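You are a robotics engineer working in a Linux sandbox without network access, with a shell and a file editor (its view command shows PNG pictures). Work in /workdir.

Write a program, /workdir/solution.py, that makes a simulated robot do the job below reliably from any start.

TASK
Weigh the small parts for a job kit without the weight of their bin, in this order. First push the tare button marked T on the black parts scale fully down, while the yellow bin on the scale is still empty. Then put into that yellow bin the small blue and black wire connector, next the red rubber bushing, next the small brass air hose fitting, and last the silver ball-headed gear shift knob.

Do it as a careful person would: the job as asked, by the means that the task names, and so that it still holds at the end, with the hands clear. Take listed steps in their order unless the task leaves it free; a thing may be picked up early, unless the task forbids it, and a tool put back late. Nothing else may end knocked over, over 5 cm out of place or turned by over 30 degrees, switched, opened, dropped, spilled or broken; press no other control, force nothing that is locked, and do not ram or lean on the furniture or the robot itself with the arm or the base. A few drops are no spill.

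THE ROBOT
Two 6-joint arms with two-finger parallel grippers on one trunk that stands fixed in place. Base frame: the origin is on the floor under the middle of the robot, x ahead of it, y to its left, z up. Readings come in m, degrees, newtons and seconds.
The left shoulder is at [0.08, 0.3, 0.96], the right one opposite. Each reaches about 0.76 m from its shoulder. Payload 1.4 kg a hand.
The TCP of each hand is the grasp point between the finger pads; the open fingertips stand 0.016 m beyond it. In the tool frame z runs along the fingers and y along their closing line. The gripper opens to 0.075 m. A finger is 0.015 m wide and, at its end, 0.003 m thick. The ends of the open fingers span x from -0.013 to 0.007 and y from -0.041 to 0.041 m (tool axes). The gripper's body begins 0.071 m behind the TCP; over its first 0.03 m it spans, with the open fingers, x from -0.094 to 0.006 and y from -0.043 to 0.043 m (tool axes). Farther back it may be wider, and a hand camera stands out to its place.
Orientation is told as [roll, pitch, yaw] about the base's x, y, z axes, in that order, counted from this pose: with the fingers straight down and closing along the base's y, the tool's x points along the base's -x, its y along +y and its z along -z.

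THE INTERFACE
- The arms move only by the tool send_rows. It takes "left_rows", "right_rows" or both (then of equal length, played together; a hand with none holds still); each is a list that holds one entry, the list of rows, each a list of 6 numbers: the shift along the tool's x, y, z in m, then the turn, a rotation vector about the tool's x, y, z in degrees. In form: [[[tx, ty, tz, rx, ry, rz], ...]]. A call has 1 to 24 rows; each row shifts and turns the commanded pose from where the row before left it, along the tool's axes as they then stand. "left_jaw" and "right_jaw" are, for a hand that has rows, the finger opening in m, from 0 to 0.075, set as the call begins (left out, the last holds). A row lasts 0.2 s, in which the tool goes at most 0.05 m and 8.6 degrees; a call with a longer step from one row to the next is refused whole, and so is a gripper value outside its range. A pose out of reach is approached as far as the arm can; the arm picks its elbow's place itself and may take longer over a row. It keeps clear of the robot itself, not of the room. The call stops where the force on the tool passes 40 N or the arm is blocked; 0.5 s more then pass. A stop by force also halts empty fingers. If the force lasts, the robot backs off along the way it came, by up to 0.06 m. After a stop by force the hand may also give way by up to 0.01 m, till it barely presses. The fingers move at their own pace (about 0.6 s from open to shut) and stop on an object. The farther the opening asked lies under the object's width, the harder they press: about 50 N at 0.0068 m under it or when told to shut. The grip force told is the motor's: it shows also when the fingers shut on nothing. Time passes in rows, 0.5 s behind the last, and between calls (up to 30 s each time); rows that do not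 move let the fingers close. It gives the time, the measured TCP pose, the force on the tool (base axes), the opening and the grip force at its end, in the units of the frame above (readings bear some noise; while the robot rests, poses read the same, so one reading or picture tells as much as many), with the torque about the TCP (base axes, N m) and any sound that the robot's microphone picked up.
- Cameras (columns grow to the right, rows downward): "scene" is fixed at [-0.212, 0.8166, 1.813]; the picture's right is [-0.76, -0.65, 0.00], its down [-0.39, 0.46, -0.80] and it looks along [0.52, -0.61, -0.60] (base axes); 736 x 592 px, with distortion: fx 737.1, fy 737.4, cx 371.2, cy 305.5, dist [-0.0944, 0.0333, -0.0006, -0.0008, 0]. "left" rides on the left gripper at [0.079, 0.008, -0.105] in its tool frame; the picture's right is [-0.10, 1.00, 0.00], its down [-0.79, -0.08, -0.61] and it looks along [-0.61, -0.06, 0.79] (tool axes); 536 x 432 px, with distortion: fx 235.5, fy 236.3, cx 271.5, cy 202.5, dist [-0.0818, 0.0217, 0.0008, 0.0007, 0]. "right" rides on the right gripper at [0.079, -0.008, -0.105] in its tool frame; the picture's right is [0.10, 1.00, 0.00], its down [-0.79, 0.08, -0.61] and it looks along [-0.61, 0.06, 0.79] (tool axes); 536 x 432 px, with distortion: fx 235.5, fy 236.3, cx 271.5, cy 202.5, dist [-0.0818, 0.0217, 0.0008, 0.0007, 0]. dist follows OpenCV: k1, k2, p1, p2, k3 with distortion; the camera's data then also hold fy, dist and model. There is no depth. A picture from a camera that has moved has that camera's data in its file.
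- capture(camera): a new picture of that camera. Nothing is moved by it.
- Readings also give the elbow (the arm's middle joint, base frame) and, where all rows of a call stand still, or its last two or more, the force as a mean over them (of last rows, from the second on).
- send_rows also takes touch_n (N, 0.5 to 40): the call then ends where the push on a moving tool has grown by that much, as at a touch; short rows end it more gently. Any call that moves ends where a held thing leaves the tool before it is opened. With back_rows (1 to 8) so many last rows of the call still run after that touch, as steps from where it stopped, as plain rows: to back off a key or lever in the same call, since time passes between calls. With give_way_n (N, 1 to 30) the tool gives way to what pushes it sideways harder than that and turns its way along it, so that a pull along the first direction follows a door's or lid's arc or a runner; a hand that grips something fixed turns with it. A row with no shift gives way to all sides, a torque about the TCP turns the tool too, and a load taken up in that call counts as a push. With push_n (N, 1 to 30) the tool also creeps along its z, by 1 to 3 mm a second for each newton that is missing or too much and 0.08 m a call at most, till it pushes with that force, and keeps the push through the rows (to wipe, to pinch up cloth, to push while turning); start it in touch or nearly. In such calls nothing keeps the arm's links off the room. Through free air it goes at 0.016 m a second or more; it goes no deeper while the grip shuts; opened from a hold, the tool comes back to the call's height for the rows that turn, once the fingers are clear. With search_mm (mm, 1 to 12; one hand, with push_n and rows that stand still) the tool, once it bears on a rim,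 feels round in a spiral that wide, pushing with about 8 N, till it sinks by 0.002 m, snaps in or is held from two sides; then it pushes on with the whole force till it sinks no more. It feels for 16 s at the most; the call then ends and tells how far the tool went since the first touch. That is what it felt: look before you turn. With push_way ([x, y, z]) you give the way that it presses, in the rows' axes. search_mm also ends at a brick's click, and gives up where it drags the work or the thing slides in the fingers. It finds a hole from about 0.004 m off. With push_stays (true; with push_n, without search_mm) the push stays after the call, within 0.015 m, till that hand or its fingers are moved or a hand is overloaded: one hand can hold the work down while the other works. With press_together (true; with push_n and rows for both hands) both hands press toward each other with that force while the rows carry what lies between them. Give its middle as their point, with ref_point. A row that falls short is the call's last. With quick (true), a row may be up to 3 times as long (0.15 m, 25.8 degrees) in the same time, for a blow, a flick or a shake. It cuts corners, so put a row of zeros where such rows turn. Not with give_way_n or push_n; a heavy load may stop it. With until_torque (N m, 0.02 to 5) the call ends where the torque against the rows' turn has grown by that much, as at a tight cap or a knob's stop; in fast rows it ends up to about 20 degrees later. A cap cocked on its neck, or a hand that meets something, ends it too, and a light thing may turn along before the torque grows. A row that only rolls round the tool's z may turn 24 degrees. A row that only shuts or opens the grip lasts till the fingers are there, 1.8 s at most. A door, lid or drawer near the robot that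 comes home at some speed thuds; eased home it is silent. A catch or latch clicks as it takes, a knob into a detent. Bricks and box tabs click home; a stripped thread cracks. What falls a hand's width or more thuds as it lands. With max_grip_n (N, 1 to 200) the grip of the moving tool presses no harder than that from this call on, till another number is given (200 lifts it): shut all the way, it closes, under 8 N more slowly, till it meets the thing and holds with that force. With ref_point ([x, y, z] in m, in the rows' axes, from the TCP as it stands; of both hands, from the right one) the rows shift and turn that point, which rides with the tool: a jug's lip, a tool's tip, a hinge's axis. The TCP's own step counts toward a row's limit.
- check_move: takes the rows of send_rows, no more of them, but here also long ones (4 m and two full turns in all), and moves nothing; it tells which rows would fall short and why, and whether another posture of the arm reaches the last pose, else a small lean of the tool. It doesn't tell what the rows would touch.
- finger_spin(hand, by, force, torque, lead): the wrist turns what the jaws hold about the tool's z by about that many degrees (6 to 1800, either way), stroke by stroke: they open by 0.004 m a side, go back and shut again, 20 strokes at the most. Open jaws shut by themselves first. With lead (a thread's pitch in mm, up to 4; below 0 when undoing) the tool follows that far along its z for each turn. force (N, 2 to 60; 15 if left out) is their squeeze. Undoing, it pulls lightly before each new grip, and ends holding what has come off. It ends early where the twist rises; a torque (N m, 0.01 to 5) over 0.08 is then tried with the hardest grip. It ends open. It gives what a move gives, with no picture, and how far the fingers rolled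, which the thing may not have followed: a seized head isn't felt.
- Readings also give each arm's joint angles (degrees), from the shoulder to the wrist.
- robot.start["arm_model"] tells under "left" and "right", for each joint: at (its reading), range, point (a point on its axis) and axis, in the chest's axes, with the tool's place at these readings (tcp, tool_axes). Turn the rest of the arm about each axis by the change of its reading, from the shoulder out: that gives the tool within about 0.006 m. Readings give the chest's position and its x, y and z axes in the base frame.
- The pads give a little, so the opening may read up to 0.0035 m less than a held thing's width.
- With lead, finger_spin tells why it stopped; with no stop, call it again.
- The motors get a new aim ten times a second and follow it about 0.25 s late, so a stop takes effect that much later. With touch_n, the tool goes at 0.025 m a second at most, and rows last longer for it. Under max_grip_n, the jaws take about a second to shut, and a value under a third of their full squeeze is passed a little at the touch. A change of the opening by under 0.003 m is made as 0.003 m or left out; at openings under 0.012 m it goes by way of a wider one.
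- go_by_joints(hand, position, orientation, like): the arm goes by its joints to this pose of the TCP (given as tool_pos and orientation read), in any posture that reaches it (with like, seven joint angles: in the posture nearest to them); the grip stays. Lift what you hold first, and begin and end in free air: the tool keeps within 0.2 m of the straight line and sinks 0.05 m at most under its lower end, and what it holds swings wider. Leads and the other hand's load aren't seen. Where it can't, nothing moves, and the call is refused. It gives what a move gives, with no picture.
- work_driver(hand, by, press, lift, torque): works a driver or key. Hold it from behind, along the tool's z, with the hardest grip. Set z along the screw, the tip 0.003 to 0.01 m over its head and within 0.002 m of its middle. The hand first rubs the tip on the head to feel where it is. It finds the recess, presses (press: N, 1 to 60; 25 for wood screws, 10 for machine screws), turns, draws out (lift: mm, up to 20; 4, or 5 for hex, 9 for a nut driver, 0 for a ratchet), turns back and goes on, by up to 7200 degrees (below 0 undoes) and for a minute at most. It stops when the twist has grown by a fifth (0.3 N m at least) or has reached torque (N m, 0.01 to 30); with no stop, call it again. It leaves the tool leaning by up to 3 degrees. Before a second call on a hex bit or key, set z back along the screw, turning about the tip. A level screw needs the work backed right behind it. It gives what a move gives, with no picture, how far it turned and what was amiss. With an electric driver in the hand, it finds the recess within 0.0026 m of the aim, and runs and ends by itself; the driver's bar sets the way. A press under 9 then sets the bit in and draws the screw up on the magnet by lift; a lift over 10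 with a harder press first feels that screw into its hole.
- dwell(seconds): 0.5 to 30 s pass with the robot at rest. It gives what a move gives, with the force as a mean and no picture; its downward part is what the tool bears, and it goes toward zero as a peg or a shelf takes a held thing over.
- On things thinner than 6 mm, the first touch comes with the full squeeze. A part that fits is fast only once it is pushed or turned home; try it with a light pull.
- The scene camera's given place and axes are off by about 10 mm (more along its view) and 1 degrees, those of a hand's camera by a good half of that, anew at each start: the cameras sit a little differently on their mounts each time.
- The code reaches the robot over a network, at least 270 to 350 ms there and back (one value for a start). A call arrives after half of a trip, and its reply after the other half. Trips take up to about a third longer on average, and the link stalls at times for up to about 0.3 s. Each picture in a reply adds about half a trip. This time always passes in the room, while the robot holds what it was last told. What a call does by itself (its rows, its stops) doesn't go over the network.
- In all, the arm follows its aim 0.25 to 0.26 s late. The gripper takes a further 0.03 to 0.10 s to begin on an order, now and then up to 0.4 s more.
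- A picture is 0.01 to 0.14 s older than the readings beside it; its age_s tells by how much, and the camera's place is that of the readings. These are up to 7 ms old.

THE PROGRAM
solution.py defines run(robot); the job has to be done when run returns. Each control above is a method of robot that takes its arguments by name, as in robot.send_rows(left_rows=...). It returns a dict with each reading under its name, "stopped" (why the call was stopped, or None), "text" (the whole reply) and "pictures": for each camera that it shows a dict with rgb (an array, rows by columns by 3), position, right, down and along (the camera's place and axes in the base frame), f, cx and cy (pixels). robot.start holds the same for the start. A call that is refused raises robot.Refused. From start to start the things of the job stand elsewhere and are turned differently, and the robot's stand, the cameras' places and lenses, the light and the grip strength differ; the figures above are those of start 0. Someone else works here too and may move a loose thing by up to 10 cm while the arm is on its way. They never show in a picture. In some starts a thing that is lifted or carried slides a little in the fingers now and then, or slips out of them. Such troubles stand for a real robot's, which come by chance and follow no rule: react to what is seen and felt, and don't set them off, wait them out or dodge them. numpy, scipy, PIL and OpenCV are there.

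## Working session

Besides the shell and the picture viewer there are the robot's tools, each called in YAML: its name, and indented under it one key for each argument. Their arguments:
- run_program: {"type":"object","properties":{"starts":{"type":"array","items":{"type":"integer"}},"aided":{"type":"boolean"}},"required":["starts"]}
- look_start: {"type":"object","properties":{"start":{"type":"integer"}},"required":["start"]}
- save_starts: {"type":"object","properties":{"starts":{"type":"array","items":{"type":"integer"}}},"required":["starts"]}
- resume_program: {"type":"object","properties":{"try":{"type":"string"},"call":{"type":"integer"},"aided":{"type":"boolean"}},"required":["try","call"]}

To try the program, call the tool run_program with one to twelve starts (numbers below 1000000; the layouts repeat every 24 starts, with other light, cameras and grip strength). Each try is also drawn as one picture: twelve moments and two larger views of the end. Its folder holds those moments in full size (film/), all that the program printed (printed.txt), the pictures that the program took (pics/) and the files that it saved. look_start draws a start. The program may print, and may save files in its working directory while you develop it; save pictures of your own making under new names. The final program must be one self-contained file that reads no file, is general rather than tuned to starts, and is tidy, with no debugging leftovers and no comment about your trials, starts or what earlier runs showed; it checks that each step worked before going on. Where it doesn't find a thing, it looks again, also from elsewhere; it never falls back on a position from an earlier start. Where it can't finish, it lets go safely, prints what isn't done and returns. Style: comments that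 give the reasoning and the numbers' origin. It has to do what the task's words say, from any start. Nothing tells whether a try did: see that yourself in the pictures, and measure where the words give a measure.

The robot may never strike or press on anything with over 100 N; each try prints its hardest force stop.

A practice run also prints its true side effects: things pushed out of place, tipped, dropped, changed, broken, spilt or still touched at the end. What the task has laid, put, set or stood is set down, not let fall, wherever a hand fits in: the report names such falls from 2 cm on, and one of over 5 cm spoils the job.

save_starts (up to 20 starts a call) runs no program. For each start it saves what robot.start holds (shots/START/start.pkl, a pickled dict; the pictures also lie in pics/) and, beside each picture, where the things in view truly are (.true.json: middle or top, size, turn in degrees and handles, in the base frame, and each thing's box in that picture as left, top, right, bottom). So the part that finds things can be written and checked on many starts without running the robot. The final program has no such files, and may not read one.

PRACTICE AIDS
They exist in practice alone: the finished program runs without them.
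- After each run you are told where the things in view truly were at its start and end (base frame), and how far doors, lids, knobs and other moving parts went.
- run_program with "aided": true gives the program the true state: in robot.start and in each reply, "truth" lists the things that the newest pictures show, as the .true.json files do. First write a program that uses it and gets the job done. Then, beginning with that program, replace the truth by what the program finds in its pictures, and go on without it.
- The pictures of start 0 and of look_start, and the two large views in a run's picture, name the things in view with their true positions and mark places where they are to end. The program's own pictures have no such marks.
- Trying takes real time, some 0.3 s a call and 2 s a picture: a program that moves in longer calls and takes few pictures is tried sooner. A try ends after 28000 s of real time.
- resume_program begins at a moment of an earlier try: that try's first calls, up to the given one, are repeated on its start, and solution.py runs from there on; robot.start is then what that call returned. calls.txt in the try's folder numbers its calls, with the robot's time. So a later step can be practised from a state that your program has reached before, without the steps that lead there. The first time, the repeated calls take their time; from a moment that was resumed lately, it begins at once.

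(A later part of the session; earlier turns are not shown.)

```bash
cd /workdir; cat src/60_planning.py
```

```text
# ------------------------------------------------------------------- planning

# The camera's housing meets a level top 0.016 to 0.018 m below the lens.
CAMERA_RADIUS = 0.018


class Terrain:
    """Height map of the bench, the scale, the bin and the given parts, with the
    area that is known to be clear: from the robot up to the given spots."""

    CELL, CORNER, SHAPE = 0.002, np.array([-0.2, -1.0]), (700, 1000)

    def __init__(self, bin_frame, parts, clear_spots):
        self.bin_frame, self.parts, self.clear_spots = bin_frame, list(parts), clear_spots
        self.swollen = {}
        self.height = np.full(self.SHAPE, BENCH, np.float32)
        x, y = grid(np.arange(*SCALE_X, 0.001), np.arange(-0.1, 0.1, 0.001)).T
        inset = np.minimum(BIN_HALF_WIDTH - abs(x), BIN_HALF_LENGTH - abs(y))
        z = np.select([inset > BIN_WALL, inset > 0, abs(y) < SCALE_Y[1]],
                      [BIN_WALL, rim_height(y), 0], -1)
        self.add(out_of(bin_frame, np.c_[x, y, z]))
        for kind, frame in self.parts:
            for piece in kind.pieces:
                # Lines between all pairs of its points fill a convex piece.
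                pairs = out_of(frame, piece)
                self.add(np.linspace(pairs[:, None], pairs[None], 9).reshape(-1, 3))

    def without(self, kind):
        return Terrain(self.bin_frame, [part for part in self.parts if part[0] is not kind],
                       self.clear_spots)

    @cached_property
    def beyond(self):
        """Each cell's distance from the clear area. There is a hand's width beside
        a part, and more toward the robot, but things may overhang just past it."""
        edge = out_of(self.bin_frame, [SCALE_X[0] - 0.01, 0, 0])[0]
        spots = np.r_[self.clear_spots, out_of(self.bin_frame, BIN_CORNERS)][:, :2]
        depth = spots[:, :1] - edge
        corners = np.concatenate([spots + way for sign in (-1, 1) for way in (
            [0.003, sign * 0.05], depth * [-1, sign * 0.35] + [0, sign * 0.05])])
        unknown = np.ones(self.SHAPE, np.uint8)
        unknown[:round((edge - self.CORNER[0]) / self.CELL)] = 0
        cv2.fillConvexPoly(unknown, cv2.convexHull(
            np.rint((corners - self.CORNER)[:, ::-1] / self.CELL).astype(np.int32)), 0)
        return cv2.distanceTransform(unknown, cv2.DIST_L2, 5).reshape(-1) * self.CELL

    def trespass(self, points):
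        """How far the points (last axis but one) reach out of the clear area. Down
        on the bench it is 2 cm wider, as the parts themselves take that room."""
        wider = np.clip(BENCH + 0.06 - points[..., 2], 0, 0.02)
        return np.clip(self.beyond.take(self.cells(points), mode="clip") - wider, 0, None).max(-1)

    def cells(self, points):
        cell = np.rint((points[..., :2] - self.CORNER) / self.CELL).astype(np.int32)
        return cell[..., 0] * self.SHAPE[1] + cell[..., 1]

    def add(self, points):
        np.maximum.at(self.height.reshape(-1), self.cells(points), points[:, 2])

    def sunk(self, points, margin):
        """How far the deepest point (last axis but one) lies under the top of
        anything within the margin beside it."""
        if margin not in self.swollen:
            size = 2 * round(margin / self.CELL) + 1
            disc = cv2.getStructuringElement(cv2.MORPH_ELLIPSE, (size, size))
            self.swollen[margin] = cv2.dilate(self.height, disc).reshape(-1)
        tops = self.swollen[margin].take(self.cells(points), mode="clip")
        return (tops - points[..., 2]).max(-1)


def hand_points(opening, lens):
    """Points on fingers, gripper body, camera and its stalk, in tool axes; close
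    enough together that a wall with its margins cannot pass between them."""
    levels = np.r_[0.016, 0.013, np.arange(0.010, -0.072, -0.008)]
    shell = block((-0.094, 0.007), (-0.048, 0.048), (-0.10, -0.071))
    on_edge = ((shell == shell.min(0)) | (shell == shell.max(0))).sum(1) >= 2
    ball = BALL_DIRECTIONS * CAMERA_RADIUS + lens
    stalk = np.linspace([0, 0, -0.115], lens + [0.008, 0, -0.008], 10)
    return np.concatenate([finger_points(opening, sign, levels, 3) for sign in (-1, 1)]
                          + [shell[on_edge], ball, stalk]).astype(np.float32)


BALL_DIRECTIONS = unit(np.delete(grid(*[[-1, 0, 1]] * 3), 13, 0))


class Attitudes:
    """A fan of hand orientations for working near one place.

    The arm reaches the bench only with the fingers leaning outward, by up to 60
    degrees, and the camera then hangs under the hand; so every grasp and every
    release is found by search. Each orientation is held both as it will be read
    (for the reach) and as it will truly be (for everything else).
    """

    def __init__(self, pose_filter, place, headings, tilts, rolls):
        self.chain = pose_filter.chain
        outward = place - self.chain.root
        bearing = np.degrees(np.arctan2(outward[1], outward[0]))
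        angles = grid(bearing + np.asarray(headings), tilts, rolls)
        read = np.tile(pose(np.eye(3), place), (len(angles), 1, 1))
        read[:, :3, :3] = (Rotation.from_euler("ZY", angles[:, :2] * [1, -1], degrees=True)
                           * Rotation.from_matrix(FINGERS_DOWN)
                           * Rotation.from_euler("Z", angles[:, 2:], degrees=True)).as_matrix()
        twist = pose_filter.effects(read) @ pose_filter.state
        self.read, self.shift = read[:, :3, :3], twist[:, :3]
        self.true = Rotation.from_rotvec(twist[:, 3:]).as_matrix() @ self.read
        self.veer, self.tilt, self.roll = abs(angles[:, 0] - bearing), angles[:, 1], angles[:, 2]

    def room(self, index, tcp):
        return self.chain.room(self.read[index], tcp - self.shift[index])

    def points(self, index, tcp, local):
        return (local @ self.true[index].swapaxes(-1, -2).astype(np.float32)
                + tcp[..., None, :].astype(np.float32))


def room_price(room):
    """Near a joint's limit there is little left for the last corrections."""
    return np.where(room < 4, np.inf, np.clip(18 - room, 0, None) / 20)


Grasp = namedtuple("Grasp", "price tool width opening")


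def plan_grasps(hand, kind, frame, terrain):
    """Collision-free grasps of a part, cheapest first and unlike each other."""
    fan = Attitudes(hand.filter, out_of(frame, kind.middle), np.arange(-72, 73, 4),
                    np.arange(6, 69, 2), np.arange(-96, 97, 8))
    closing = fan.true[:, :, 1]
    slant = np.degrees(np.arcsin(abs(closing[:, 2])))
    found, ceiling = [], np.inf
    for grip in kind.grips:
        skew = np.zeros(len(slant))
        if grip.along is not None:
            skew = np.degrees(np.arccos(np.minimum(abs(closing @ frame[:3, :3] @ grip.along), 1)))
        if grip.around is not None:
            skew = np.degrees(np.arcsin(abs(closing @ frame[:3, :3] @ grip.around)))
        base = (grip.price + (skew / 14) ** 2 + (slant / 16) ** 2 + (fan.veer / 60) ** 2
                + (fan.tilt / 70) ** 2 + np.where((skew < 20) & (slant < 25), 0, LAST_RESORT))
        # 12 mm of air on either side of the part, or 6 mm where it is tight; the
        # part sits on the pads' middle line, at the TCP or nearer the tips.
        for (air, air_price), (seat, seat_price) in product(
                [(0.012, 0), (0.006, 0.8)],
                [((-0.004, 0, 0.001), 0), ((-0.002, 0, 0.006), 0.2), ((0, 0, 0.010), 0.7)]):
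            index = np.flatnonzero((skew < 30) & (slant < 40) & (base < ceiling))
            opening = min(grip.width + 2 * air, FULLY_OPEN)
            tcp = out_of(frame, grip.point) - fan.true[index] @ seat
            near = fan.room(index, tcp) > 4
            tried, tcp = index[near], tcp[near]
            points = fan.points(tried, tcp, hand_points(opening, hand.lens))
            # The hand keeps 2.5 mm over what is under it; up to 4 mm of that
            # may be won by gripping higher.
            rise = np.clip(terrain.sunk(points, 0.002) + 0.0025, 0, None)
            tcp = tcp + rise[:, None] * UP
            tight = terrain.sunk(points, 0.006) > rise + 0.002
            price = (base[tried] + air_price + seat_price + rise / 0.004 + 0.5 * tight
                     + room_price(fan.room(tried, tcp))
                     + (terrain.trespass(points) / 0.005) ** 2)
            found += [Grasp(price[k], pose(fan.true[tried[k]], tcp[k]), grip.width, opening)
                      for k in np.argsort(price + 1e3 * (rise > 0.004))[:400]
                      if rise[k] <= 0.004 and price[k] < ceiling]
            # A better release seldom makes up for more than this.
            ceiling = min((grasp.price + 3 for grasp in found), default=np.inf)
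    chosen = []
    for grasp in sorted(found, key=lambda grasp: grasp.price):
        if len(chosen) == 30 or grasp.price > ceiling:
            break
        # Unlike: turned by some 15 degrees or shifted by 4 mm.
        if all(np.abs((grasp.tool - other.tool)[:3] / [0.25, 0.25, 0.25, 0.004]).max() > 1
               for other in chosen):
            chosen.append(grasp)
    return chosen


Release = namedtuple("Release", "price tool fall")
# The jaws open by this much to let go; more would only need room in the bin.
LET_GO = 0.012


class ReleasePlanner:
    """Where and how one hand can let a part go low inside the bin."""

    def __init__(self, hand, terrain, width):
        self.terrain = terrain
        spots = out_of(terrain.bin_frame, grid(
            np.arange(-0.04, 0.041, 0.008), np.arange(-0.075, 0.076, 0.01), [0.025]))
        self.fan = fan = Attitudes(hand.filter, spots.mean(0), np.arange(-48, 49, 12),
                                   np.arange(8, 73, 4), np.arange(-108, 109, 12))
        shape = hand_points(width + LET_GO, hand.lens)
        rows = []
        for k in range(len(fan.true)):
            tcp = spots[fan.room(k, spots - 0.01 * UP) > 4]
            # The camera alone rules out most, and is quickly tested.
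            tcp = tcp[terrain.sunk(fan.points(k, tcp, shape[-36:]), 0.004) < 0.035]
            points = fan.points(k, tcp, shape)
            lowest = tcp[:, 2] + terrain.sunk(points, 0.004) + 0.003
            roomy = tcp[:, 2] + terrain.sunk(points, 0.010) + 0.003
            rows.append(np.c_[np.full(len(tcp), k), tcp[:, :2], lowest, roomy][
                lowest < BIN_FLOOR + 0.06])
        rows = np.concatenate(rows)
        self.index, self.tcp, self.roomy = rows[:, 0].astype(int), rows[:, 1:4], rows[:, 4]

    def best(self, kind, held):
        """The cheapest release of a part whose pose in the tool frame is held."""
        if len(self.index) == 0:
            return None
        points = self.fan.points(self.index, self.tcp, out_of(held, kind.body).astype(np.float32))
        rise = np.clip(self.terrain.sunk(points, 0.006) + 0.001, 0, None)
        tcp = self.tcp + rise[:, None] * UP
        turned = self.fan.true[self.index]
        centre = into(self.terrain.bin_frame, tcp + turned @ out_of(held, kind.middle))
        fall = centre[:, 2] - BIN_WALL - kind.low_middle
        extent = abs(into(self.terrain.bin_frame, points)[..., :2]).max(1)
        inside = np.all(extent < np.array([BIN_HALF_WIDTH, BIN_HALF_LENGTH]) - 0.006, 1)
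        tight = (np.clip(self.roomy - tcp[:, 2], 0, 0.01)
                 + np.clip(self.terrain.sunk(points, 0.012) - rise, 0, 0.01))
        # A fall of 2 cm is no longer setting down, hence the steep rise toward it.
        # Lying too far to the front takes room from the parts that follow.
        ahead = centre[:, 1] - kind.spot
        price = ((np.clip(fall, 0, None) / 0.011) ** 2 + tight / 0.012
                 + np.maximum(ahead / 0.025, -ahead / 0.08) + abs(centre[:, 0]) / 0.1
                 + (self.fan.veer[self.index] / 60) ** 2 + (self.fan.roll[self.index] / 150) ** 2
                 + room_price(self.fan.room(self.index, tcp)) + np.where(inside, 0, np.inf))
        k = price.argmin()
        return Release(price[k], pose(turned[k], tcp[k]), fall[k]) if price[k] < np.inf else None


def plan_transfer(hand, kind, frame, terrain, failed):
    """The grasp that is cheapest together with the release it allows, or None.
    Grasps turned much like one of the failed ones cost more."""
    emptied, planners = terrain.without(kind), {}
    best, least = None, np.inf
    for grasp in plan_grasps(hand, kind, frame, terrain):
        price = grasp.price + 2 * sum(
            np.linalg.norm(twist_between(grasp.tool, other.tool)[3:]) < 0.35 for other in failed)
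        if price >= least:
            continue
        if grasp.width not in planners:
            planners[grasp.width] = ReleasePlanner(hand, emptied, grasp.width)
        release = planners[grasp.width].best(kind, np.linalg.inv(grasp.tool) @ frame)
        if release and price + release.price < least:
            least = price + release.price
            best = grasp._replace(price=least)
    return best


def plan_press(hand, button, terrain):
    """The most upright pose with the shut fingertips on the button, or None."""
    fan = Attitudes(hand.filter, button, np.arange(-24, 25, 8), np.arange(10, 61, 3),
                    np.arange(-48, 49, 12))
    index = np.arange(len(fan.true))
    tcp = button - fan.true @ FINGERTIP
    shape = hand_points(0, hand.lens)
    behind_tips = fan.points(index, tcp, shape[shape[:, 2] < -0.01])
    price = (fan.tilt / 30 + (fan.veer / 30) ** 2 + (fan.roll / 40) ** 2
             + room_price(fan.room(index, tcp))
             + np.where(terrain.sunk(behind_tips, 0.012) < -0.008, 0, np.inf))
    k = price.argmin()
    return pose(fan.true[k], tcp[k]) if price[k] < np.inf else None


def plan_view(hand, targets, terrain):
    """The pose from which the hand's camera sees most of the target points."""
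    centre = targets.mean(0)
    fan = Attitudes(hand.filter, centre, np.arange(-30, 31, 15), np.arange(20, 61, 10),
                    np.arange(-100, 101, 25))
    places = centre + grid(np.arange(-0.24, 0.03, 0.03), np.arange(-0.18, 0.19, 0.03),
                           [0.12, 0.15, 0.18, 0.21])
    shape = hand_points(FULLY_OPEN, hand.lens)[::4]
    best, least = None, np.inf
    for k, axes in enumerate(fan.true):
        tcp = places[fan.room(k, places) > 10]
        points = fan.points(k, tcp, shape)
        tcp = tcp[(terrain.sunk(points, 0.02) < -0.025) & (terrain.trespass(points) < 0.005)]
        eyes = (tcp + axes @ hand.lens)[:, None]
        seen = hand.blank.shows(hand.blank.pixels((targets - eyes) @ axes @ hand.mount[:3, :3]), 15)
        seen &= ~behind_bin(terrain.bin_frame, eyes, targets)
        # Among equals, the steeper and the less twisted view is taken.
        price = (unit(centre - eyes[:, 0])[:, 2] / 4 - seen.mean(1)
                 + (fan.roll[k] / 400) ** 2 + (fan.veer[k] / 200) ** 2)
        if len(price) and price.min() < least:
            best, least = pose(axes, tcp[price.argmin()]), price.min()
    return best
```

```bash
cd /workdir; cat src/70_hand.py src/40_parts.py
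```

```text
# -------------------------------------------------------------------- a hand

# In free air the tool trails its command by less than this, so no more is made
# up for. Staying still higher above it means that the hand bears on something.
MOST_LAG = np.r_[[0.015] * 3, np.radians([2.0] * 3)]
RESTING_LAG = 0.02


class Interrupted(Exception):
    """A step went wrong; the caller backs off, looks and tries again."""


class Hand:
    """One arm with its gripper and camera."""

    def __init__(self, robot, side):
        self.robot, self.side, self.reply = robot, side, robot.start
        self.sign = 1 if side == "left" else -1
        self.chain = Chain(robot.start, side)
        self.command = self.read
        # The first picture stands for the camera when a view is planned.
        self.blank = Picture(robot.start["pictures"][side])
        self.told = np.linalg.inv(self.read) @ self.blank.frame
        self.blank.hidden = hand_silhouette(self.blank, self.told, FULLY_OPEN)
        self.mount, self.filter, self.terrain = self.told, None, None
        self.cargo = np.zeros((0, 3))  # points of the held part, in tool axes
        self.last_held_at = None

    @property
    def read(self):
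        turned = Rotation.from_euler("xyz", self.reply[self.side + "_orientation"], degrees=True)
        return pose(turned.as_matrix() @ FINGERS_DOWN, self.reply[self.side + "_tool_pos"])

    @property
    def true(self):
        return self.filter.true(self.read)

    @property
    def opening(self):
        return self.reply[self.side + "_width"]

    @property
    def lens(self):
        return self.mount[:3, 3]

    @property
    def holding(self):
        # The thinnest place that is gripped reads over 6 mm.
        return len(self.cargo) > 0 and self.opening > 0.003

    def lookout(self, inward):
        """A read pose high over the bench's edge, turned toward the other hand by
        so many degrees, from which the camera sees this side of the bench."""
        bearing = -self.sign * inward
        place = self.chain.root + turn([0, 0, np.radians(bearing)]) @ [0.36, 0, 0]
        return pose(hand_axes(bearing, 33, 0), [*place[:2], BENCH + 0.2])

    def send(self, rows, jaw=None, **options):
        if jaw is not None:
            options[self.side + "_jaw"] = float(np.clip(jaw, 0, FULLY_OPEN))
        try:
            self.reply = self.robot.send_rows(**{self.side + "_rows": [rows]}, **options)
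        except self.robot.Refused as refusal:
            self.command = self.read
            raise Interrupted(refusal) from refusal
        if len(self.cargo):
            self.last_held_at = self.true
        if self.reply["stopped"]:
            self.command = self.read
            raise Interrupted(self.reply["stopped"])
        if len(self.cargo) and not self.holding:
            raise Interrupted("the part has slipped out")

    def set_jaws(self, opening, **options):
        self.send([[0.0] * 6], opening, **options)

    def follow(self, path, pace=0.03, jaw=None):
        """Command the poses one after the other; pace is in metres per row."""
        rows = []
        for goal in path:
            twist = twist_between(self.command, goal)
            count = 1 + int(max(np.linalg.norm(twist[:3]) / pace,
                                np.degrees(np.linalg.norm(twist[3:])) / 7))
            for _ in range(count):
                to_tool = self.command[:3, :3].T / count
                rows.append([*(to_tool @ twist[:3]).tolist(),
                             *np.degrees(to_tool @ twist[3:]).tolist()])
                self.command = nudged(self.command, twist / count)
        for first in range(0, len(rows), 24):
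            self.send(rows[first:first + 24], jaw)

    def snapshot(self):
        """A picture whose pose rests on the readings alone, and those readings."""
        picture = Picture(self.robot.capture(camera=self.side)["pictures"][self.side])
        read = picture.frame @ np.linalg.inv(self.told)
        picture.frame = read @ self.mount
        picture.hidden = hand_silhouette(picture, self.mount, self.opening)
        cargo = picture.pixels(into(self.mount, self.cargo)).round().astype(np.int32)
        if len(cargo):
            cv2.fillConvexPoly(picture.hidden, cv2.convexHull(cargo), 1)
        return picture, read

    def calibrate(self):
        """Rise from below the bench's top and find how the camera really sits, by
        the outline of the fingers against the wall."""
        self.follow([pose(FINGERS_DOWN, [0.3, 0.3 * self.sign, 1.0])], 0.04, FULLY_OPEN)
        best = 0.5
        for heading in (0, -20, 20):
            self.follow([pose(hand_axes(heading * self.sign, 62, 0),
                              [0.4, 0.3 * self.sign, 1.22])], 0.04)
            mount, share = fit_mount(self.told, [(self.snapshot()[0], self.opening)])
            if share > best:
                self.mount, best = mount, share
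            if share > 0.8:
                break

    def look(self):
        """A picture with its true pose; the bin in it, if any, corrects the filter."""
        picture, read = self.snapshot()
        self.filter.correct(picture, read, self.mount)
        return picture

    def outline(self, tool, opening=0.0):
        """True places of points on the hand and its load, for a read pose."""
        shape = np.r_[hand_points(max(opening, self.opening), self.lens), self.cargo]
        return out_of(self.filter.true(tool), shape)

    def drawn_in(self, tool, allowed):
        """A read pose, drawn toward the arm's root by what it trespasses too much."""
        excess = np.clip(self.terrain.trespass(self.outline(tool)) - allowed, 0, 0.06)
        return shifted(tool, -excess * unit((tool[:3, 3] - self.chain.root) * [1, 1, 0]))

    def raised(self, tool, height):
        """A read pose, lifted so that the fingertips stay clear of any overhang."""
        return self.drawn_in(self.chain.lifted(tool, height),
                             self.terrain.trespass(self.outline(tool)))

    def travel(self, goal, terrain, hover=0.0, jaw=None):
        """Go by the joints to at least hover above a read pose, with 2 cm to spare
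        beside and under the hand. Tells how high above it the hand has come."""
        self.terrain = terrain
        first, last = self.chain.angles(self.command), self.chain.angles(goal)
        count = 2 + int(abs(last - first).max() / 2.5)
        allowed = np.linspace(*[terrain.trespass(self.outline(end)) for end in (self.command, goal)],
                              count)
        steps = [self.drawn_in(self.chain.forward(angles), limit)
                 for angles, limit in zip(np.linspace(first, last, count), allowed)]
        need = terrain.sunk(np.array([self.outline(step, jaw or 0) for step in steps]), 0.02) + 0.02
        need[-1] = max(need[-1], hover)
        # One hump: the hand rises early and comes down late.
        need = ndimage.maximum_filter1d(np.clip(need, 0, None), 7, mode="nearest")
        heights = np.minimum(np.maximum.accumulate(need), np.maximum.accumulate(need[::-1])[::-1])
        path = [self.raised(step, height) for step, height in zip(steps, heights)]
        if heights[0] > 0.005:
            self.follow(path[:1], 0.015)
        self.follow(path[2:-1:2] + path[-1:], jaw=jaw)
        return heights[-1]

    def lower(self, goal, height):
        """Come down to a height above a true pose. The soft joints trail their
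        command by up to a centimetre, but steadily while the way stays the same,
        so the present lag is added."""
        lag = np.clip(twist_between(self.read, self.command), -MOST_LAG, MOST_LAG)
        self.follow([nudged(self.raised(self.filter.to_read(goal), height), lag)], 0.01)
        if self.read[2, 3] - self.command[2, 3] > RESTING_LAG:
            raise Interrupted("the hand has come to rest on something")

    def rise(self, height):
        self.follow([self.raised(self.command, height)], 0.015)

    def let_go(self, opening):
        """Open the jaws so far and rise clear of what they held."""
        self.cargo = self.cargo[:0]
        self.set_jaws(opening)
        self.rise(0.05)

# ----------------------------------------------------------------- the parts

def block(xs, ys, zs):
    return grid(*(np.linspace(low, high, 2 + int((high - low) / 0.009))
                  for low, high in (xs, ys, zs)))


def rod(*rings):
    """Points of a round body, from (x, z, diameter) of its level cross sections."""
    angles = np.linspace(0, 2 * np.pi, 12, endpoint=False)
    return np.concatenate([np.c_[x + width / 2 * np.cos(angles), width / 2 * np.sin(angles),
                                 np.full(12, z)] for x, z, width in rings])


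# A grip: the point between the pads, the part's width there, and a price for
# being less secure. The jaws close along `along` (flat faces) or square to
# `around` (round bodies); a ball has neither.
Grip = namedtuple("Grip", "point width price along around", defaults=(0.0, None, None))
# The price of grips at an end of a part, for when it has fallen against a wall.
LAST_RESORT = 6.0


@dataclass(eq=False)
class Kind:
    """What is known of one part, in its own frame; z = 0 is its underside."""

    name: str
    pieces: list  # convex, each as a cloud of points
    rests: list  # the ways it can lie, as rotation vectors in degrees
    grips: list
    low_middle: float  # height of its middle when it lies
    spot: float  # its preferred place along the bin
    sure: float  # a match that other things on the bench hardly reach
    coloured: int = 2  # so many pieces, from the first, show its colour
    gap: int = 1  # mm; highlights and holes up to this size count as coloured
    halo: int = 30  # mm; its colour within this distance speaks against a match
    pivot: tuple = None  # the point by which it is found; else its middle

    def __post_init__(self):
        self.body = np.concatenate(self.pieces)
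        self.middle = (self.body.min(0) + self.body.max(0)) / 2
        self.pivot = self.middle if self.pivot is None else np.array(self.pivot)


X_AXIS, Y_AXIS, Z_AXIS = np.eye(3)
BALL_RADIUS, BALL_HEIGHT, STEM_END = 0.016, 0.018, 0.056

# Sizes were measured in calibrated hand-camera pictures.
# The spots fill the bin from the back, so that the hand which comes in over the
# low front never has to pass over a part.
CONNECTOR = Kind(
    "wire connector",
    pieces=[block((-0.0255, -0.001), (-0.0085, 0.0085), (0, 0.011)),
            rod((0.018, 0.013, 0.0075), (0.020, 0.023, 0.0075), (0.022, 0.033, 0.0075)),
            block((-0.001, 0.023), (-0.01, 0.01), (0, 0.013))],
    rests=[(0, 0, 0), (90, 0, 0), (-90, 0, 0), (0, 155, 0)],
    grips=[Grip((0.004, 0, 0.007), 0.020, along=Y_AXIS),
           Grip((-0.001, 0, 0.007), 0.049, 0.6, along=X_AXIS),
           Grip((0.002, 0, 0.007), 0.013, 0.3, along=Z_AXIS),
           Grip((0.0205, 0, 0.025), 0.008, 1.2, around=Z_AXIS),
           Grip((-0.016, 0, 0.006), 0.017, LAST_RESORT, along=Y_AXIS),
           Grip((-0.016, 0, 0.006), 0.011, LAST_RESORT, along=Z_AXIS)],
    low_middle=0.012, spot=-0.06, sure=0.58)
BUSHING = Kind(
    "rubber bushing",
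    pieces=[rod((0, 0, 0.016), (0, 0, 0.037), (0, 0.004, 0.037)),
            rod((0, 0.004, 0.032), (0, 0.015, 0.032), (0, 0.027, 0.032), (0, 0.027, 0.016))],
    rests=[(0, 0, 0), (180, 0, 0), (0, 96, 0)],
    grips=[Grip((0, 0, 0.015), 0.033, around=Z_AXIS),
           Grip((0, 0, 0.021), 0.033, 0.3, around=Z_AXIS),
           Grip((0, 0, 0.0135), 0.027, 0.1, along=Z_AXIS)],
    low_middle=0.0135, spot=-0.025, sure=0.78, gap=17)
FITTING = Kind(
    "air fitting",
    pieces=[rod((0, 0, 0.0175), (0, 0.010, 0.0175)),
            rod((0, 0.010, 0.012), (0, 0.020, 0.012), (0, 0.030, 0.0105), (0, 0.038, 0.008))],
    rests=[(0, 0, 0), (0, 97, 0)],
    grips=[Grip((0, 0, 0.017), 0.012, around=Z_AXIS),
           Grip((0, 0, 0.026), 0.011, 0.4, around=Z_AXIS),
           Grip((0, 0, 0.033), 0.010, LAST_RESORT, around=Z_AXIS),
           Grip((0, 0, 0.006), 0.018, LAST_RESORT, around=Z_AXIS),
           Grip((0, 0, 0.019), 0.038, LAST_RESORT, along=Z_AXIS)],
    low_middle=0.012, spot=0.015, sure=0.73, gap=7, halo=10)
KNOB = Kind(
    "shift knob",
    pieces=[rod(*[(0, BALL_HEIGHT + BALL_RADIUS * np.sin(angle), 2 * BALL_RADIUS * np.cos(angle))
                  for angle in np.radians([-75, -40, 0, 40, 75])]),
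            block((0.015, STEM_END), (-0.004, 0.004), (0.003, 0.017)),
            block((-0.01, 0.01), (-0.01, 0.01), (0, 0.003))],
    rests=[(0, 0, 0), (80, 0, 0), (-80, 0, 0)],
    grips=[Grip((0, 0, BALL_HEIGHT), 2 * BALL_RADIUS),
           Grip((0.03, 0, 0.01), 0.008, 2 * LAST_RESORT, along=Y_AXIS),
           Grip((0.03, 0, 0.01), 0.014, 2 * LAST_RESORT, along=Z_AXIS)],
    low_middle=0.015, spot=0.055, sure=0.68, pivot=(0, 0, BALL_HEIGHT))
JOB_ORDER = [CONNECTOR, BUSHING, FITTING, KNOB]
```

```bash
cd /workdir; cat src/80_job.py
```

```text
# -------------------------------------------------------------------- the job

class GivenUp(Exception):
    """A step has failed in every way that there is to do it."""


# A sighting may match this much less than a sure one and still be worth a look.
DOUBTFUL = 0.17
# Two sightings this close together are of the same thing, not moved since.
SAME_PLACE = 0.015
# "0 g" is 28 mm wide on the display, and each further digit adds 9 mm.
ZERO_WIDTH = 0.0325
# Pictures of one reading differ by up to 0.2, of two readings by 0.75 or more.
NEW_READING = 0.45
# What is added to the match of a sighting in the bin, on the plate or on the
# bench, by what the scale tells. In the bin's yellow light all parts match less.
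NOT_YET_MOVED = {BIN_FLOOR: -np.inf, PLATE: -0.1, BENCH: 0.0}
ON_THE_SCALE = {BIN_FLOOR: 0.12, PLATE: -0.1, BENCH: -0.3}
OFF_THE_SCALE = {BIN_FLOOR: -0.25, PLATE: -0.2, BENCH: 0.0}
ANYWHERE = {BIN_FLOOR: 0.0, PLATE: -0.1, BENCH: 0.0}
# Holds parts of a few dozen grams with much to spare, and only dents the rubber.
GRIP_FORCE = 30
# Setting down in the far end of the bin may leave a fall of up to 3 cm itself,
# so a part that slips from no higher is not taken up again.
HARMLESS_FALL = 0.03
# In the bin's frame: its floor, the display with the button, and the strip that
# it hides from the robot.
BIN_TARGETS = grid(np.linspace(-0.04, 0.04, 5), np.linspace(-0.075, 0.075, 7), [0.012])
PANEL_TARGETS = grid([-0.12, -0.09], np.linspace(-0.07, 0.04, 5), [0.003])
BEHIND_TARGETS = grid([0.07, 0.10, 0.13], np.linspace(-0.12, 0.12, 7), [0.0])


def apart(kind, first, second):
    return np.linalg.norm(out_of(first, kind.pivot) - out_of(second, kind.pivot))


class Job:
    """The steps of the job and what is known of the bench meanwhile."""

    def __init__(self, robot):
        self.hands = [Hand(robot, side) for side in ("left", "right")]
        self.bin_frame = None
        self.places = {}  # kind: its frame where it was last known to be
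        self.pictures = {}  # kind: the picture that showed it there
        self.failures = []  # (kind, frame) where a grasp came to nothing
        self.odds = NOT_YET_MOVED  # for the part whose turn it is
        self.panel = None  # the display without that part
        self.clear_spots = np.zeros((0, 3))  # where parts have surely lain

    def terrain(self):
        return Terrain(self.bin_frame, self.places.items(), self.clear_spots)

    def nearest_first(self, spot):
        return sorted(self.hands, key=lambda hand: np.linalg.norm(hand.chain.root - spot))

    def park(self, hand):
        if np.abs(hand.command - hand.lookout(0)).max() > 0.01:
            hand.travel(hand.lookout(0), self.terrain(), jaw=FULLY_OPEN)

    def move(self, hand, goal, hover=0.0, jaw=None):
        """Travel to a read pose, once the other hand is out of the way."""
        self.park(self.hands[hand is self.hands[0]])
        return hand.travel(goal, self.terrain(), hover, jaw)

    # ---- looking

    def get_ready(self):
        for hand in self.hands:
            hand.calibrate()
        self.survey()

    def survey(self):
        """Locate the bin and take a first look at the parts that are not in it."""
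        shots, old_frame = [], self.bin_frame
        for inwards in ([22, 0], [35, 10, 0]):
            for hand, inward in product(self.hands, inwards):
                hand.follow([hand.lookout(inward)])
                shots.append((hand, *hand.snapshot()))
            new_frame = locate_bin(shots)
            if new_frame is not None:
                break
        else:
            raise GivenUp("the yellow bin was not found")
        # If the bin has been moved, its contents have gone with it.
        self.places = {kind: new_frame @ np.linalg.inv(old_frame) @ frame
                       for kind, frame in self.places.items() if self.lies_in_bin(kind)}
        self.bin_frame, self.pictures, self.odds = new_frame, {}, NOT_YET_MOVED
        for hand in self.hands:
            hand.filter = PoseFilter(hand.chain, self.bin_frame)
        for hand, picture, read in shots:
            hand.filter.correct(picture, read, hand.mount)
        # The knob goes first, since its stem may mirror the colour of brass.
        for kind in (KNOB, CONNECTOR, BUSHING, FITTING):
            if kind not in self.places:
                self.seek(kind, [picture for _, picture, _ in shots], enough=np.inf)

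    def look_from(self, hand, goal):
        """A list with the picture from a read pose; empty if the way is barred."""
        try:
            self.move(hand, goal, jaw=FULLY_OPEN)
        except Interrupted:
            self.withdraw()
            return []
        return [hand.look()]

    def view(self, hand, targets):
        """A list with a picture of the target points from close by, if there is one."""
        tool = plan_view(hand, targets, self.terrain())
        return [] if tool is None else self.look_from(hand, hand.filter.to_read(tool))

    def view_scale(self, hand):
        """The same for the bin's floor with the display. If the bin is not where it
        was, it is sought anew."""
        targets = np.r_[BIN_TARGETS, PANEL_TARGETS]
        for each in self.hands:
            each.filter.doubt_bin()
        pictures = self.view(hand, out_of(self.bin_frame, targets))
        if pictures and not pictures[0].shows_bin:
            self.withdraw()
            self.survey()
            pictures = self.view(hand, out_of(self.bin_frame, targets))
        return pictures

    def views(self, *regions):
        """Pictures, each taken only when asked for: of each region by the nearer
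        hand, then from the lookouts, then of each region by the other hand."""
        for targets in regions:
            yield from self.view(self.nearest_first(targets.mean(0))[0], targets)
        for hand, inward in product(self.hands, [22, 0]):
            yield from self.look_from(hand, hand.lookout(inward))
        for targets in regions:
            yield from self.view(self.nearest_first(targets.mean(0))[1], targets)

    def credit(self, kind, sighting):
        """By how much a sighting is better than sure, given what else is known."""
        spot = out_of(sighting.frame, kind.pivot)
        level = float(support(self.bin_frame, spot))
        if not at_hand(self.bin_frame, spot):
            return -np.inf
        # A part that is let go in the bin may slide or roll some way.
        expected = kind in self.places and apart(kind, sighting.frame, self.places[kind]) < (
            0.04 if level == BIN_FLOOR else SAME_PLACE)
        taken = any(np.linalg.norm(out_of(frame, other.body) - spot, axis=1).min() < 0.01
                    for other, frame in self.places.items() if other is not kind)
        failures = sum(other is kind and apart(kind, sighting.frame, frame) < SAME_PLACE
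                       for other, frame in self.failures)
        return (sighting.match - kind.sure + self.odds[level] + DOUBTFUL * expected
                - 0.2 * taken - 0.08 * failures)

    def seek(self, kind, pictures, enough=0.0):
        """Go through pictures until one shows the part well enough, and note the
        best sighting. Tells whether there was any worth noting."""
        best, most = None, -DOUBTFUL
        for picture in pictures:
            for sighting in find_part(kind, picture, self.bin_frame):
                credit = self.credit(kind, sighting)
                if credit > most:
                    best, most = (sighting.frame, picture), credit
            if most >= enough:
                break
        if best is not None:
            self.places[kind], self.pictures[kind] = best
            if most >= 0:
                self.clear_spots = np.r_[self.clear_spots, [out_of(best[0], kind.pivot)]]
        return best is not None

    def search(self, kind, pictures=()):
        """Seek a part in these pictures, where it was last known to be, and everywhere."""
        regions = [out_of(self.bin_frame, targets) for targets in (BIN_TARGETS, BEHIND_TARGETS)]
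        if kind in self.places:
            spot = out_of(self.places[kind], kind.pivot)
            regions.insert(0, spot + grid([-0.04, 0, 0.04], [-0.04, 0, 0.04], [0]))
        return self.seek(kind, chain(pictures, self.views(*regions)))

    def locate(self, kind):
        """Find a part's pose from two pictures, the second one from close by."""
        for _ in range(3):
            frame, picture = self.places.get(kind), self.pictures.get(kind)
            if not self.search(kind):
                raise GivenUp(f"the {kind.name} was not found")
            if picture is not None and apart(kind, frame, self.places[kind]) < SAME_PLACE:
                self.places[kind] = fit_part(
                    kind, [picture, self.pictures[kind]],
                    out_of(self.places[kind], kind.pivot), self.bin_frame).frame
                return

    def read_panel(self, pictures=()):
        """The scale's button and display, from these pictures or else from new
        ones; None if they cannot be made out."""
        for picture in chain(pictures, self.views(out_of(self.bin_frame, PANEL_TARGETS))):
            panel = read_scale(picture, self.bin_frame)
            if panel is not None and panel.legible:
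                return panel
        return None

    # ---- taring

    def press(self, hand, button, depth):
        tool = plan_press(hand, button, self.terrain())
        if tool is None:
            raise Interrupted("the button is out of reach")
        self.move(hand, hand.filter.to_read(tool), 0.06, jaw=0.0)
        for height in (0.035, 0.015):
            picture = hand.look()
            panel = read_scale(picture, self.bin_frame)
            if panel is not None and np.linalg.norm(panel.button - button) < SAME_PLACE:
                tool, button = shifted(tool, panel.button - button), panel.button
            elif not picture.shows_bin:
                raise Interrupted("the scale is no longer where it was seen")
            hand.lower(tool, height)
        hand.lower(tool, 0.006)
        hand.follow([shifted(hand.command, -(0.006 + depth) * UP)], 0.004)

    def tare(self):
        """Push T down to its stop, until the display shows zero."""
        self.panel = self.read_panel()
        # The arm yields 1 mm for each 0.45 N, so aiming 18 mm below the button
        # presses with some 8 N; its stroke is only 2 mm.
        for rank, depth in [(0, 0.018), (0, 0.03), (1, 0.03), (0, 0.05)]:
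            if self.panel is None:
                raise GivenUp("the scale's display and T button were not found")
            hand = self.nearest_first(self.panel.button)[rank]
            with suppress(Interrupted):
                self.press(hand, self.panel.button, depth)
            hand.rise(0.05 + depth)
            picture = hand.look()
            self.panel = self.read_panel([picture] if picture.shows_bin else self.view_scale(hand))
            if self.panel is not None and self.panel.text_width < ZERO_WIDTH:
                return
        raise GivenUp("the display does not go to zero")

    # ---- moving a part

    def choose_grasp(self, kind, failed):
        """The hand and the grasp for a part, or two Nones. The farther hand is asked
        only where the nearer one has no good way."""
        frame, plans = self.places[kind], []
        for hand in self.nearest_first(frame[:3, 3]):
            grasp = plan_transfer(hand, kind, frame, self.terrain(), failed)
            if grasp is not None:
                plans.append((hand, grasp))
                if grasp.price < 9:
                    break
        return min(plans, key=lambda plan: plan[1].price, default=(None, None))

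    def grip(self, hand, kind, grasp):
        """Close the jaws on a part. Tells its pose in the tool frame."""
        planned = frame = self.places[kind]
        tool = grasp.tool
        self.move(hand, hand.filter.to_read(tool), 0.06, jaw=grasp.opening)
        for height in (0.06, 0.025):
            hand.lower(tool, height)
            picture, spot = hand.look(), out_of(frame, kind.pivot)
            if (picture.shows(picture.project(spot[None]))[0]
                    and not behind_bin(self.bin_frame, picture.frame[:3, 3], spot)):
                match, frame = aim_at(kind, picture, frame, self.bin_frame)
                if match < kind.sure - 0.3 or apart(kind, frame, planned) > 0.01:
                    raise Interrupted("the part is no longer where it was seen")
                tool = shifted(grasp.tool, frame[:3, 3] - planned[:3, 3])
        for height in (0.008, 0):
            hand.lower(tool, height)
        hand.set_jaws(0, max_grip_n=GRIP_FORCE)
        held = np.linalg.inv(hand.true) @ frame
        hand.cargo = out_of(held, kind.body)
        if not hand.holding:
            self.failures.append((kind, frame))
            raise Interrupted("the jaws shut on nothing")
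        return held

    def set_down(self, hand, tool, width):
        """Carry the held part to a true pose of the tool and let go there."""
        hand.rise(0.04)
        height = self.move(hand, hand.filter.to_read(tool), 0.04)
        if not hand.look().shows_bin and in_bin(self.bin_frame, tool[:3, 3]):
            raise Interrupted("the bin is no longer where it was seen")
        # Coming to rest a little early is no harm: the part then lies on another.
        with suppress(Interrupted):
            for share in (0.8, 0.5, 0.2, 0):
                hand.lower(tool, share * height)
        if not hand.holding or np.linalg.norm((hand.true - tool)[:3, 3]) > 0.02:
            raise Interrupted("the part has not arrived")
        hand.let_go(width + LET_GO)

    def carry(self, hand, kind, held, width):
        """Take a gripped part to the bin, or failing that back, and note where it
        should now lie. Tells from what height it slipped out, else 0."""
        taken_at = hand.true
        del self.places[kind], self.pictures[kind]
        release = ReleasePlanner(hand, self.terrain(), width).best(kind, held)
        if release is not None:
            with suppress(Interrupted):
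                self.set_down(hand, release.tool, width)
                self.places[kind] = shifted(release.tool @ held, -release.fall * UP)
                return 0.0
        if hand.holding:
            with suppress(Interrupted):
                self.set_down(hand, taken_at, width)
        x, y, z = spot = out_of(hand.last_held_at @ held, kind.pivot)
        level = support(self.bin_frame, spot)
        self.places[kind] = resting(kind, kind.rests[0], x, y, 0, level)
        hand.let_go(hand.opening + LET_GO * hand.holding)
        return z - level - kind.low_middle

    def trace(self, hand, kind):
        """Find where a part has ended, with the scale as a witness. Gives the panel."""
        pictures = self.view_scale(hand)
        panel = self.read_panel(pictures)
        self.odds = ANYWHERE
        if panel is not None and self.panel is not None:
            changed = text_change(self.panel, panel) > NEW_READING
            self.odds = ON_THE_SCALE if changed else OFF_THE_SCALE
        # A part that weighs but does not show lies under the others.
        if not self.search(kind, pictures) and self.odds is not ON_THE_SCALE:
            raise GivenUp(f"the {kind.name} has been lost")
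        return panel

    def lies_in_bin(self, kind):
        return in_bin(self.bin_frame, out_of(self.places[kind], kind.pivot))

    def put_in(self, kind):
        """Set a part down in the bin, and see that it lies there. One that has
        fallen in is taken up again and set down, if the hand can get at it."""
        self.odds, failed, fall, panel = NOT_YET_MOVED, [], 0.0, None
        for _ in range(7):
            self.locate(kind)
            hand, grasp = self.choose_grasp(kind, failed)
            if self.lies_in_bin(kind) and (grasp is None or len(failed) > 1):
                break
            if grasp is None:
                # What no hand can get at may well be something else.
                self.failures += 2 * [(kind, self.places[kind])]
                continue
            try:
                held = self.grip(hand, kind, grasp)
            except Interrupted:
                failed.append(grasp)
                hand.let_go(grasp.opening)
                continue
            fall = self.carry(hand, kind, held, max(grasp.width, hand.opening))
            panel = self.trace(hand, kind)
            if self.lies_in_bin(kind) and (fall < HARMLESS_FALL or kind not in self.pictures):
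                break
            failed = failed + [grasp] if fall < HARMLESS_FALL else []
        if not self.lies_in_bin(kind):
            raise GivenUp(f"the {kind.name} could not be gripped and carried")
        if fall >= HARMLESS_FALL:
            print(f"The {kind.name} slipped and fell into the bin; it was not set down again.")
        self.panel = panel

    def withdraw(self):
        """Leave both hands open and clear of everything."""
        for hand in self.hands:
            if hand.filter is not None:
                with suppress(Interrupted):
                    self.park(hand)


def run(robot):
    job = Job(robot)
    steps = [("finding the bin", job.get_ready), ("taring the scale", job.tare)]
    steps += [(f"putting the {kind.name} in", partial(job.put_in, kind)) for kind in JOB_ORDER]
    try:
        while steps:
            steps[0][1]()
            del steps[0]
    except (GivenUp, Interrupted) as reason:
        print(f"Stopped, because {reason}. Not done: {', '.join(name for name, _ in steps)}.")
    job.withdraw()
```

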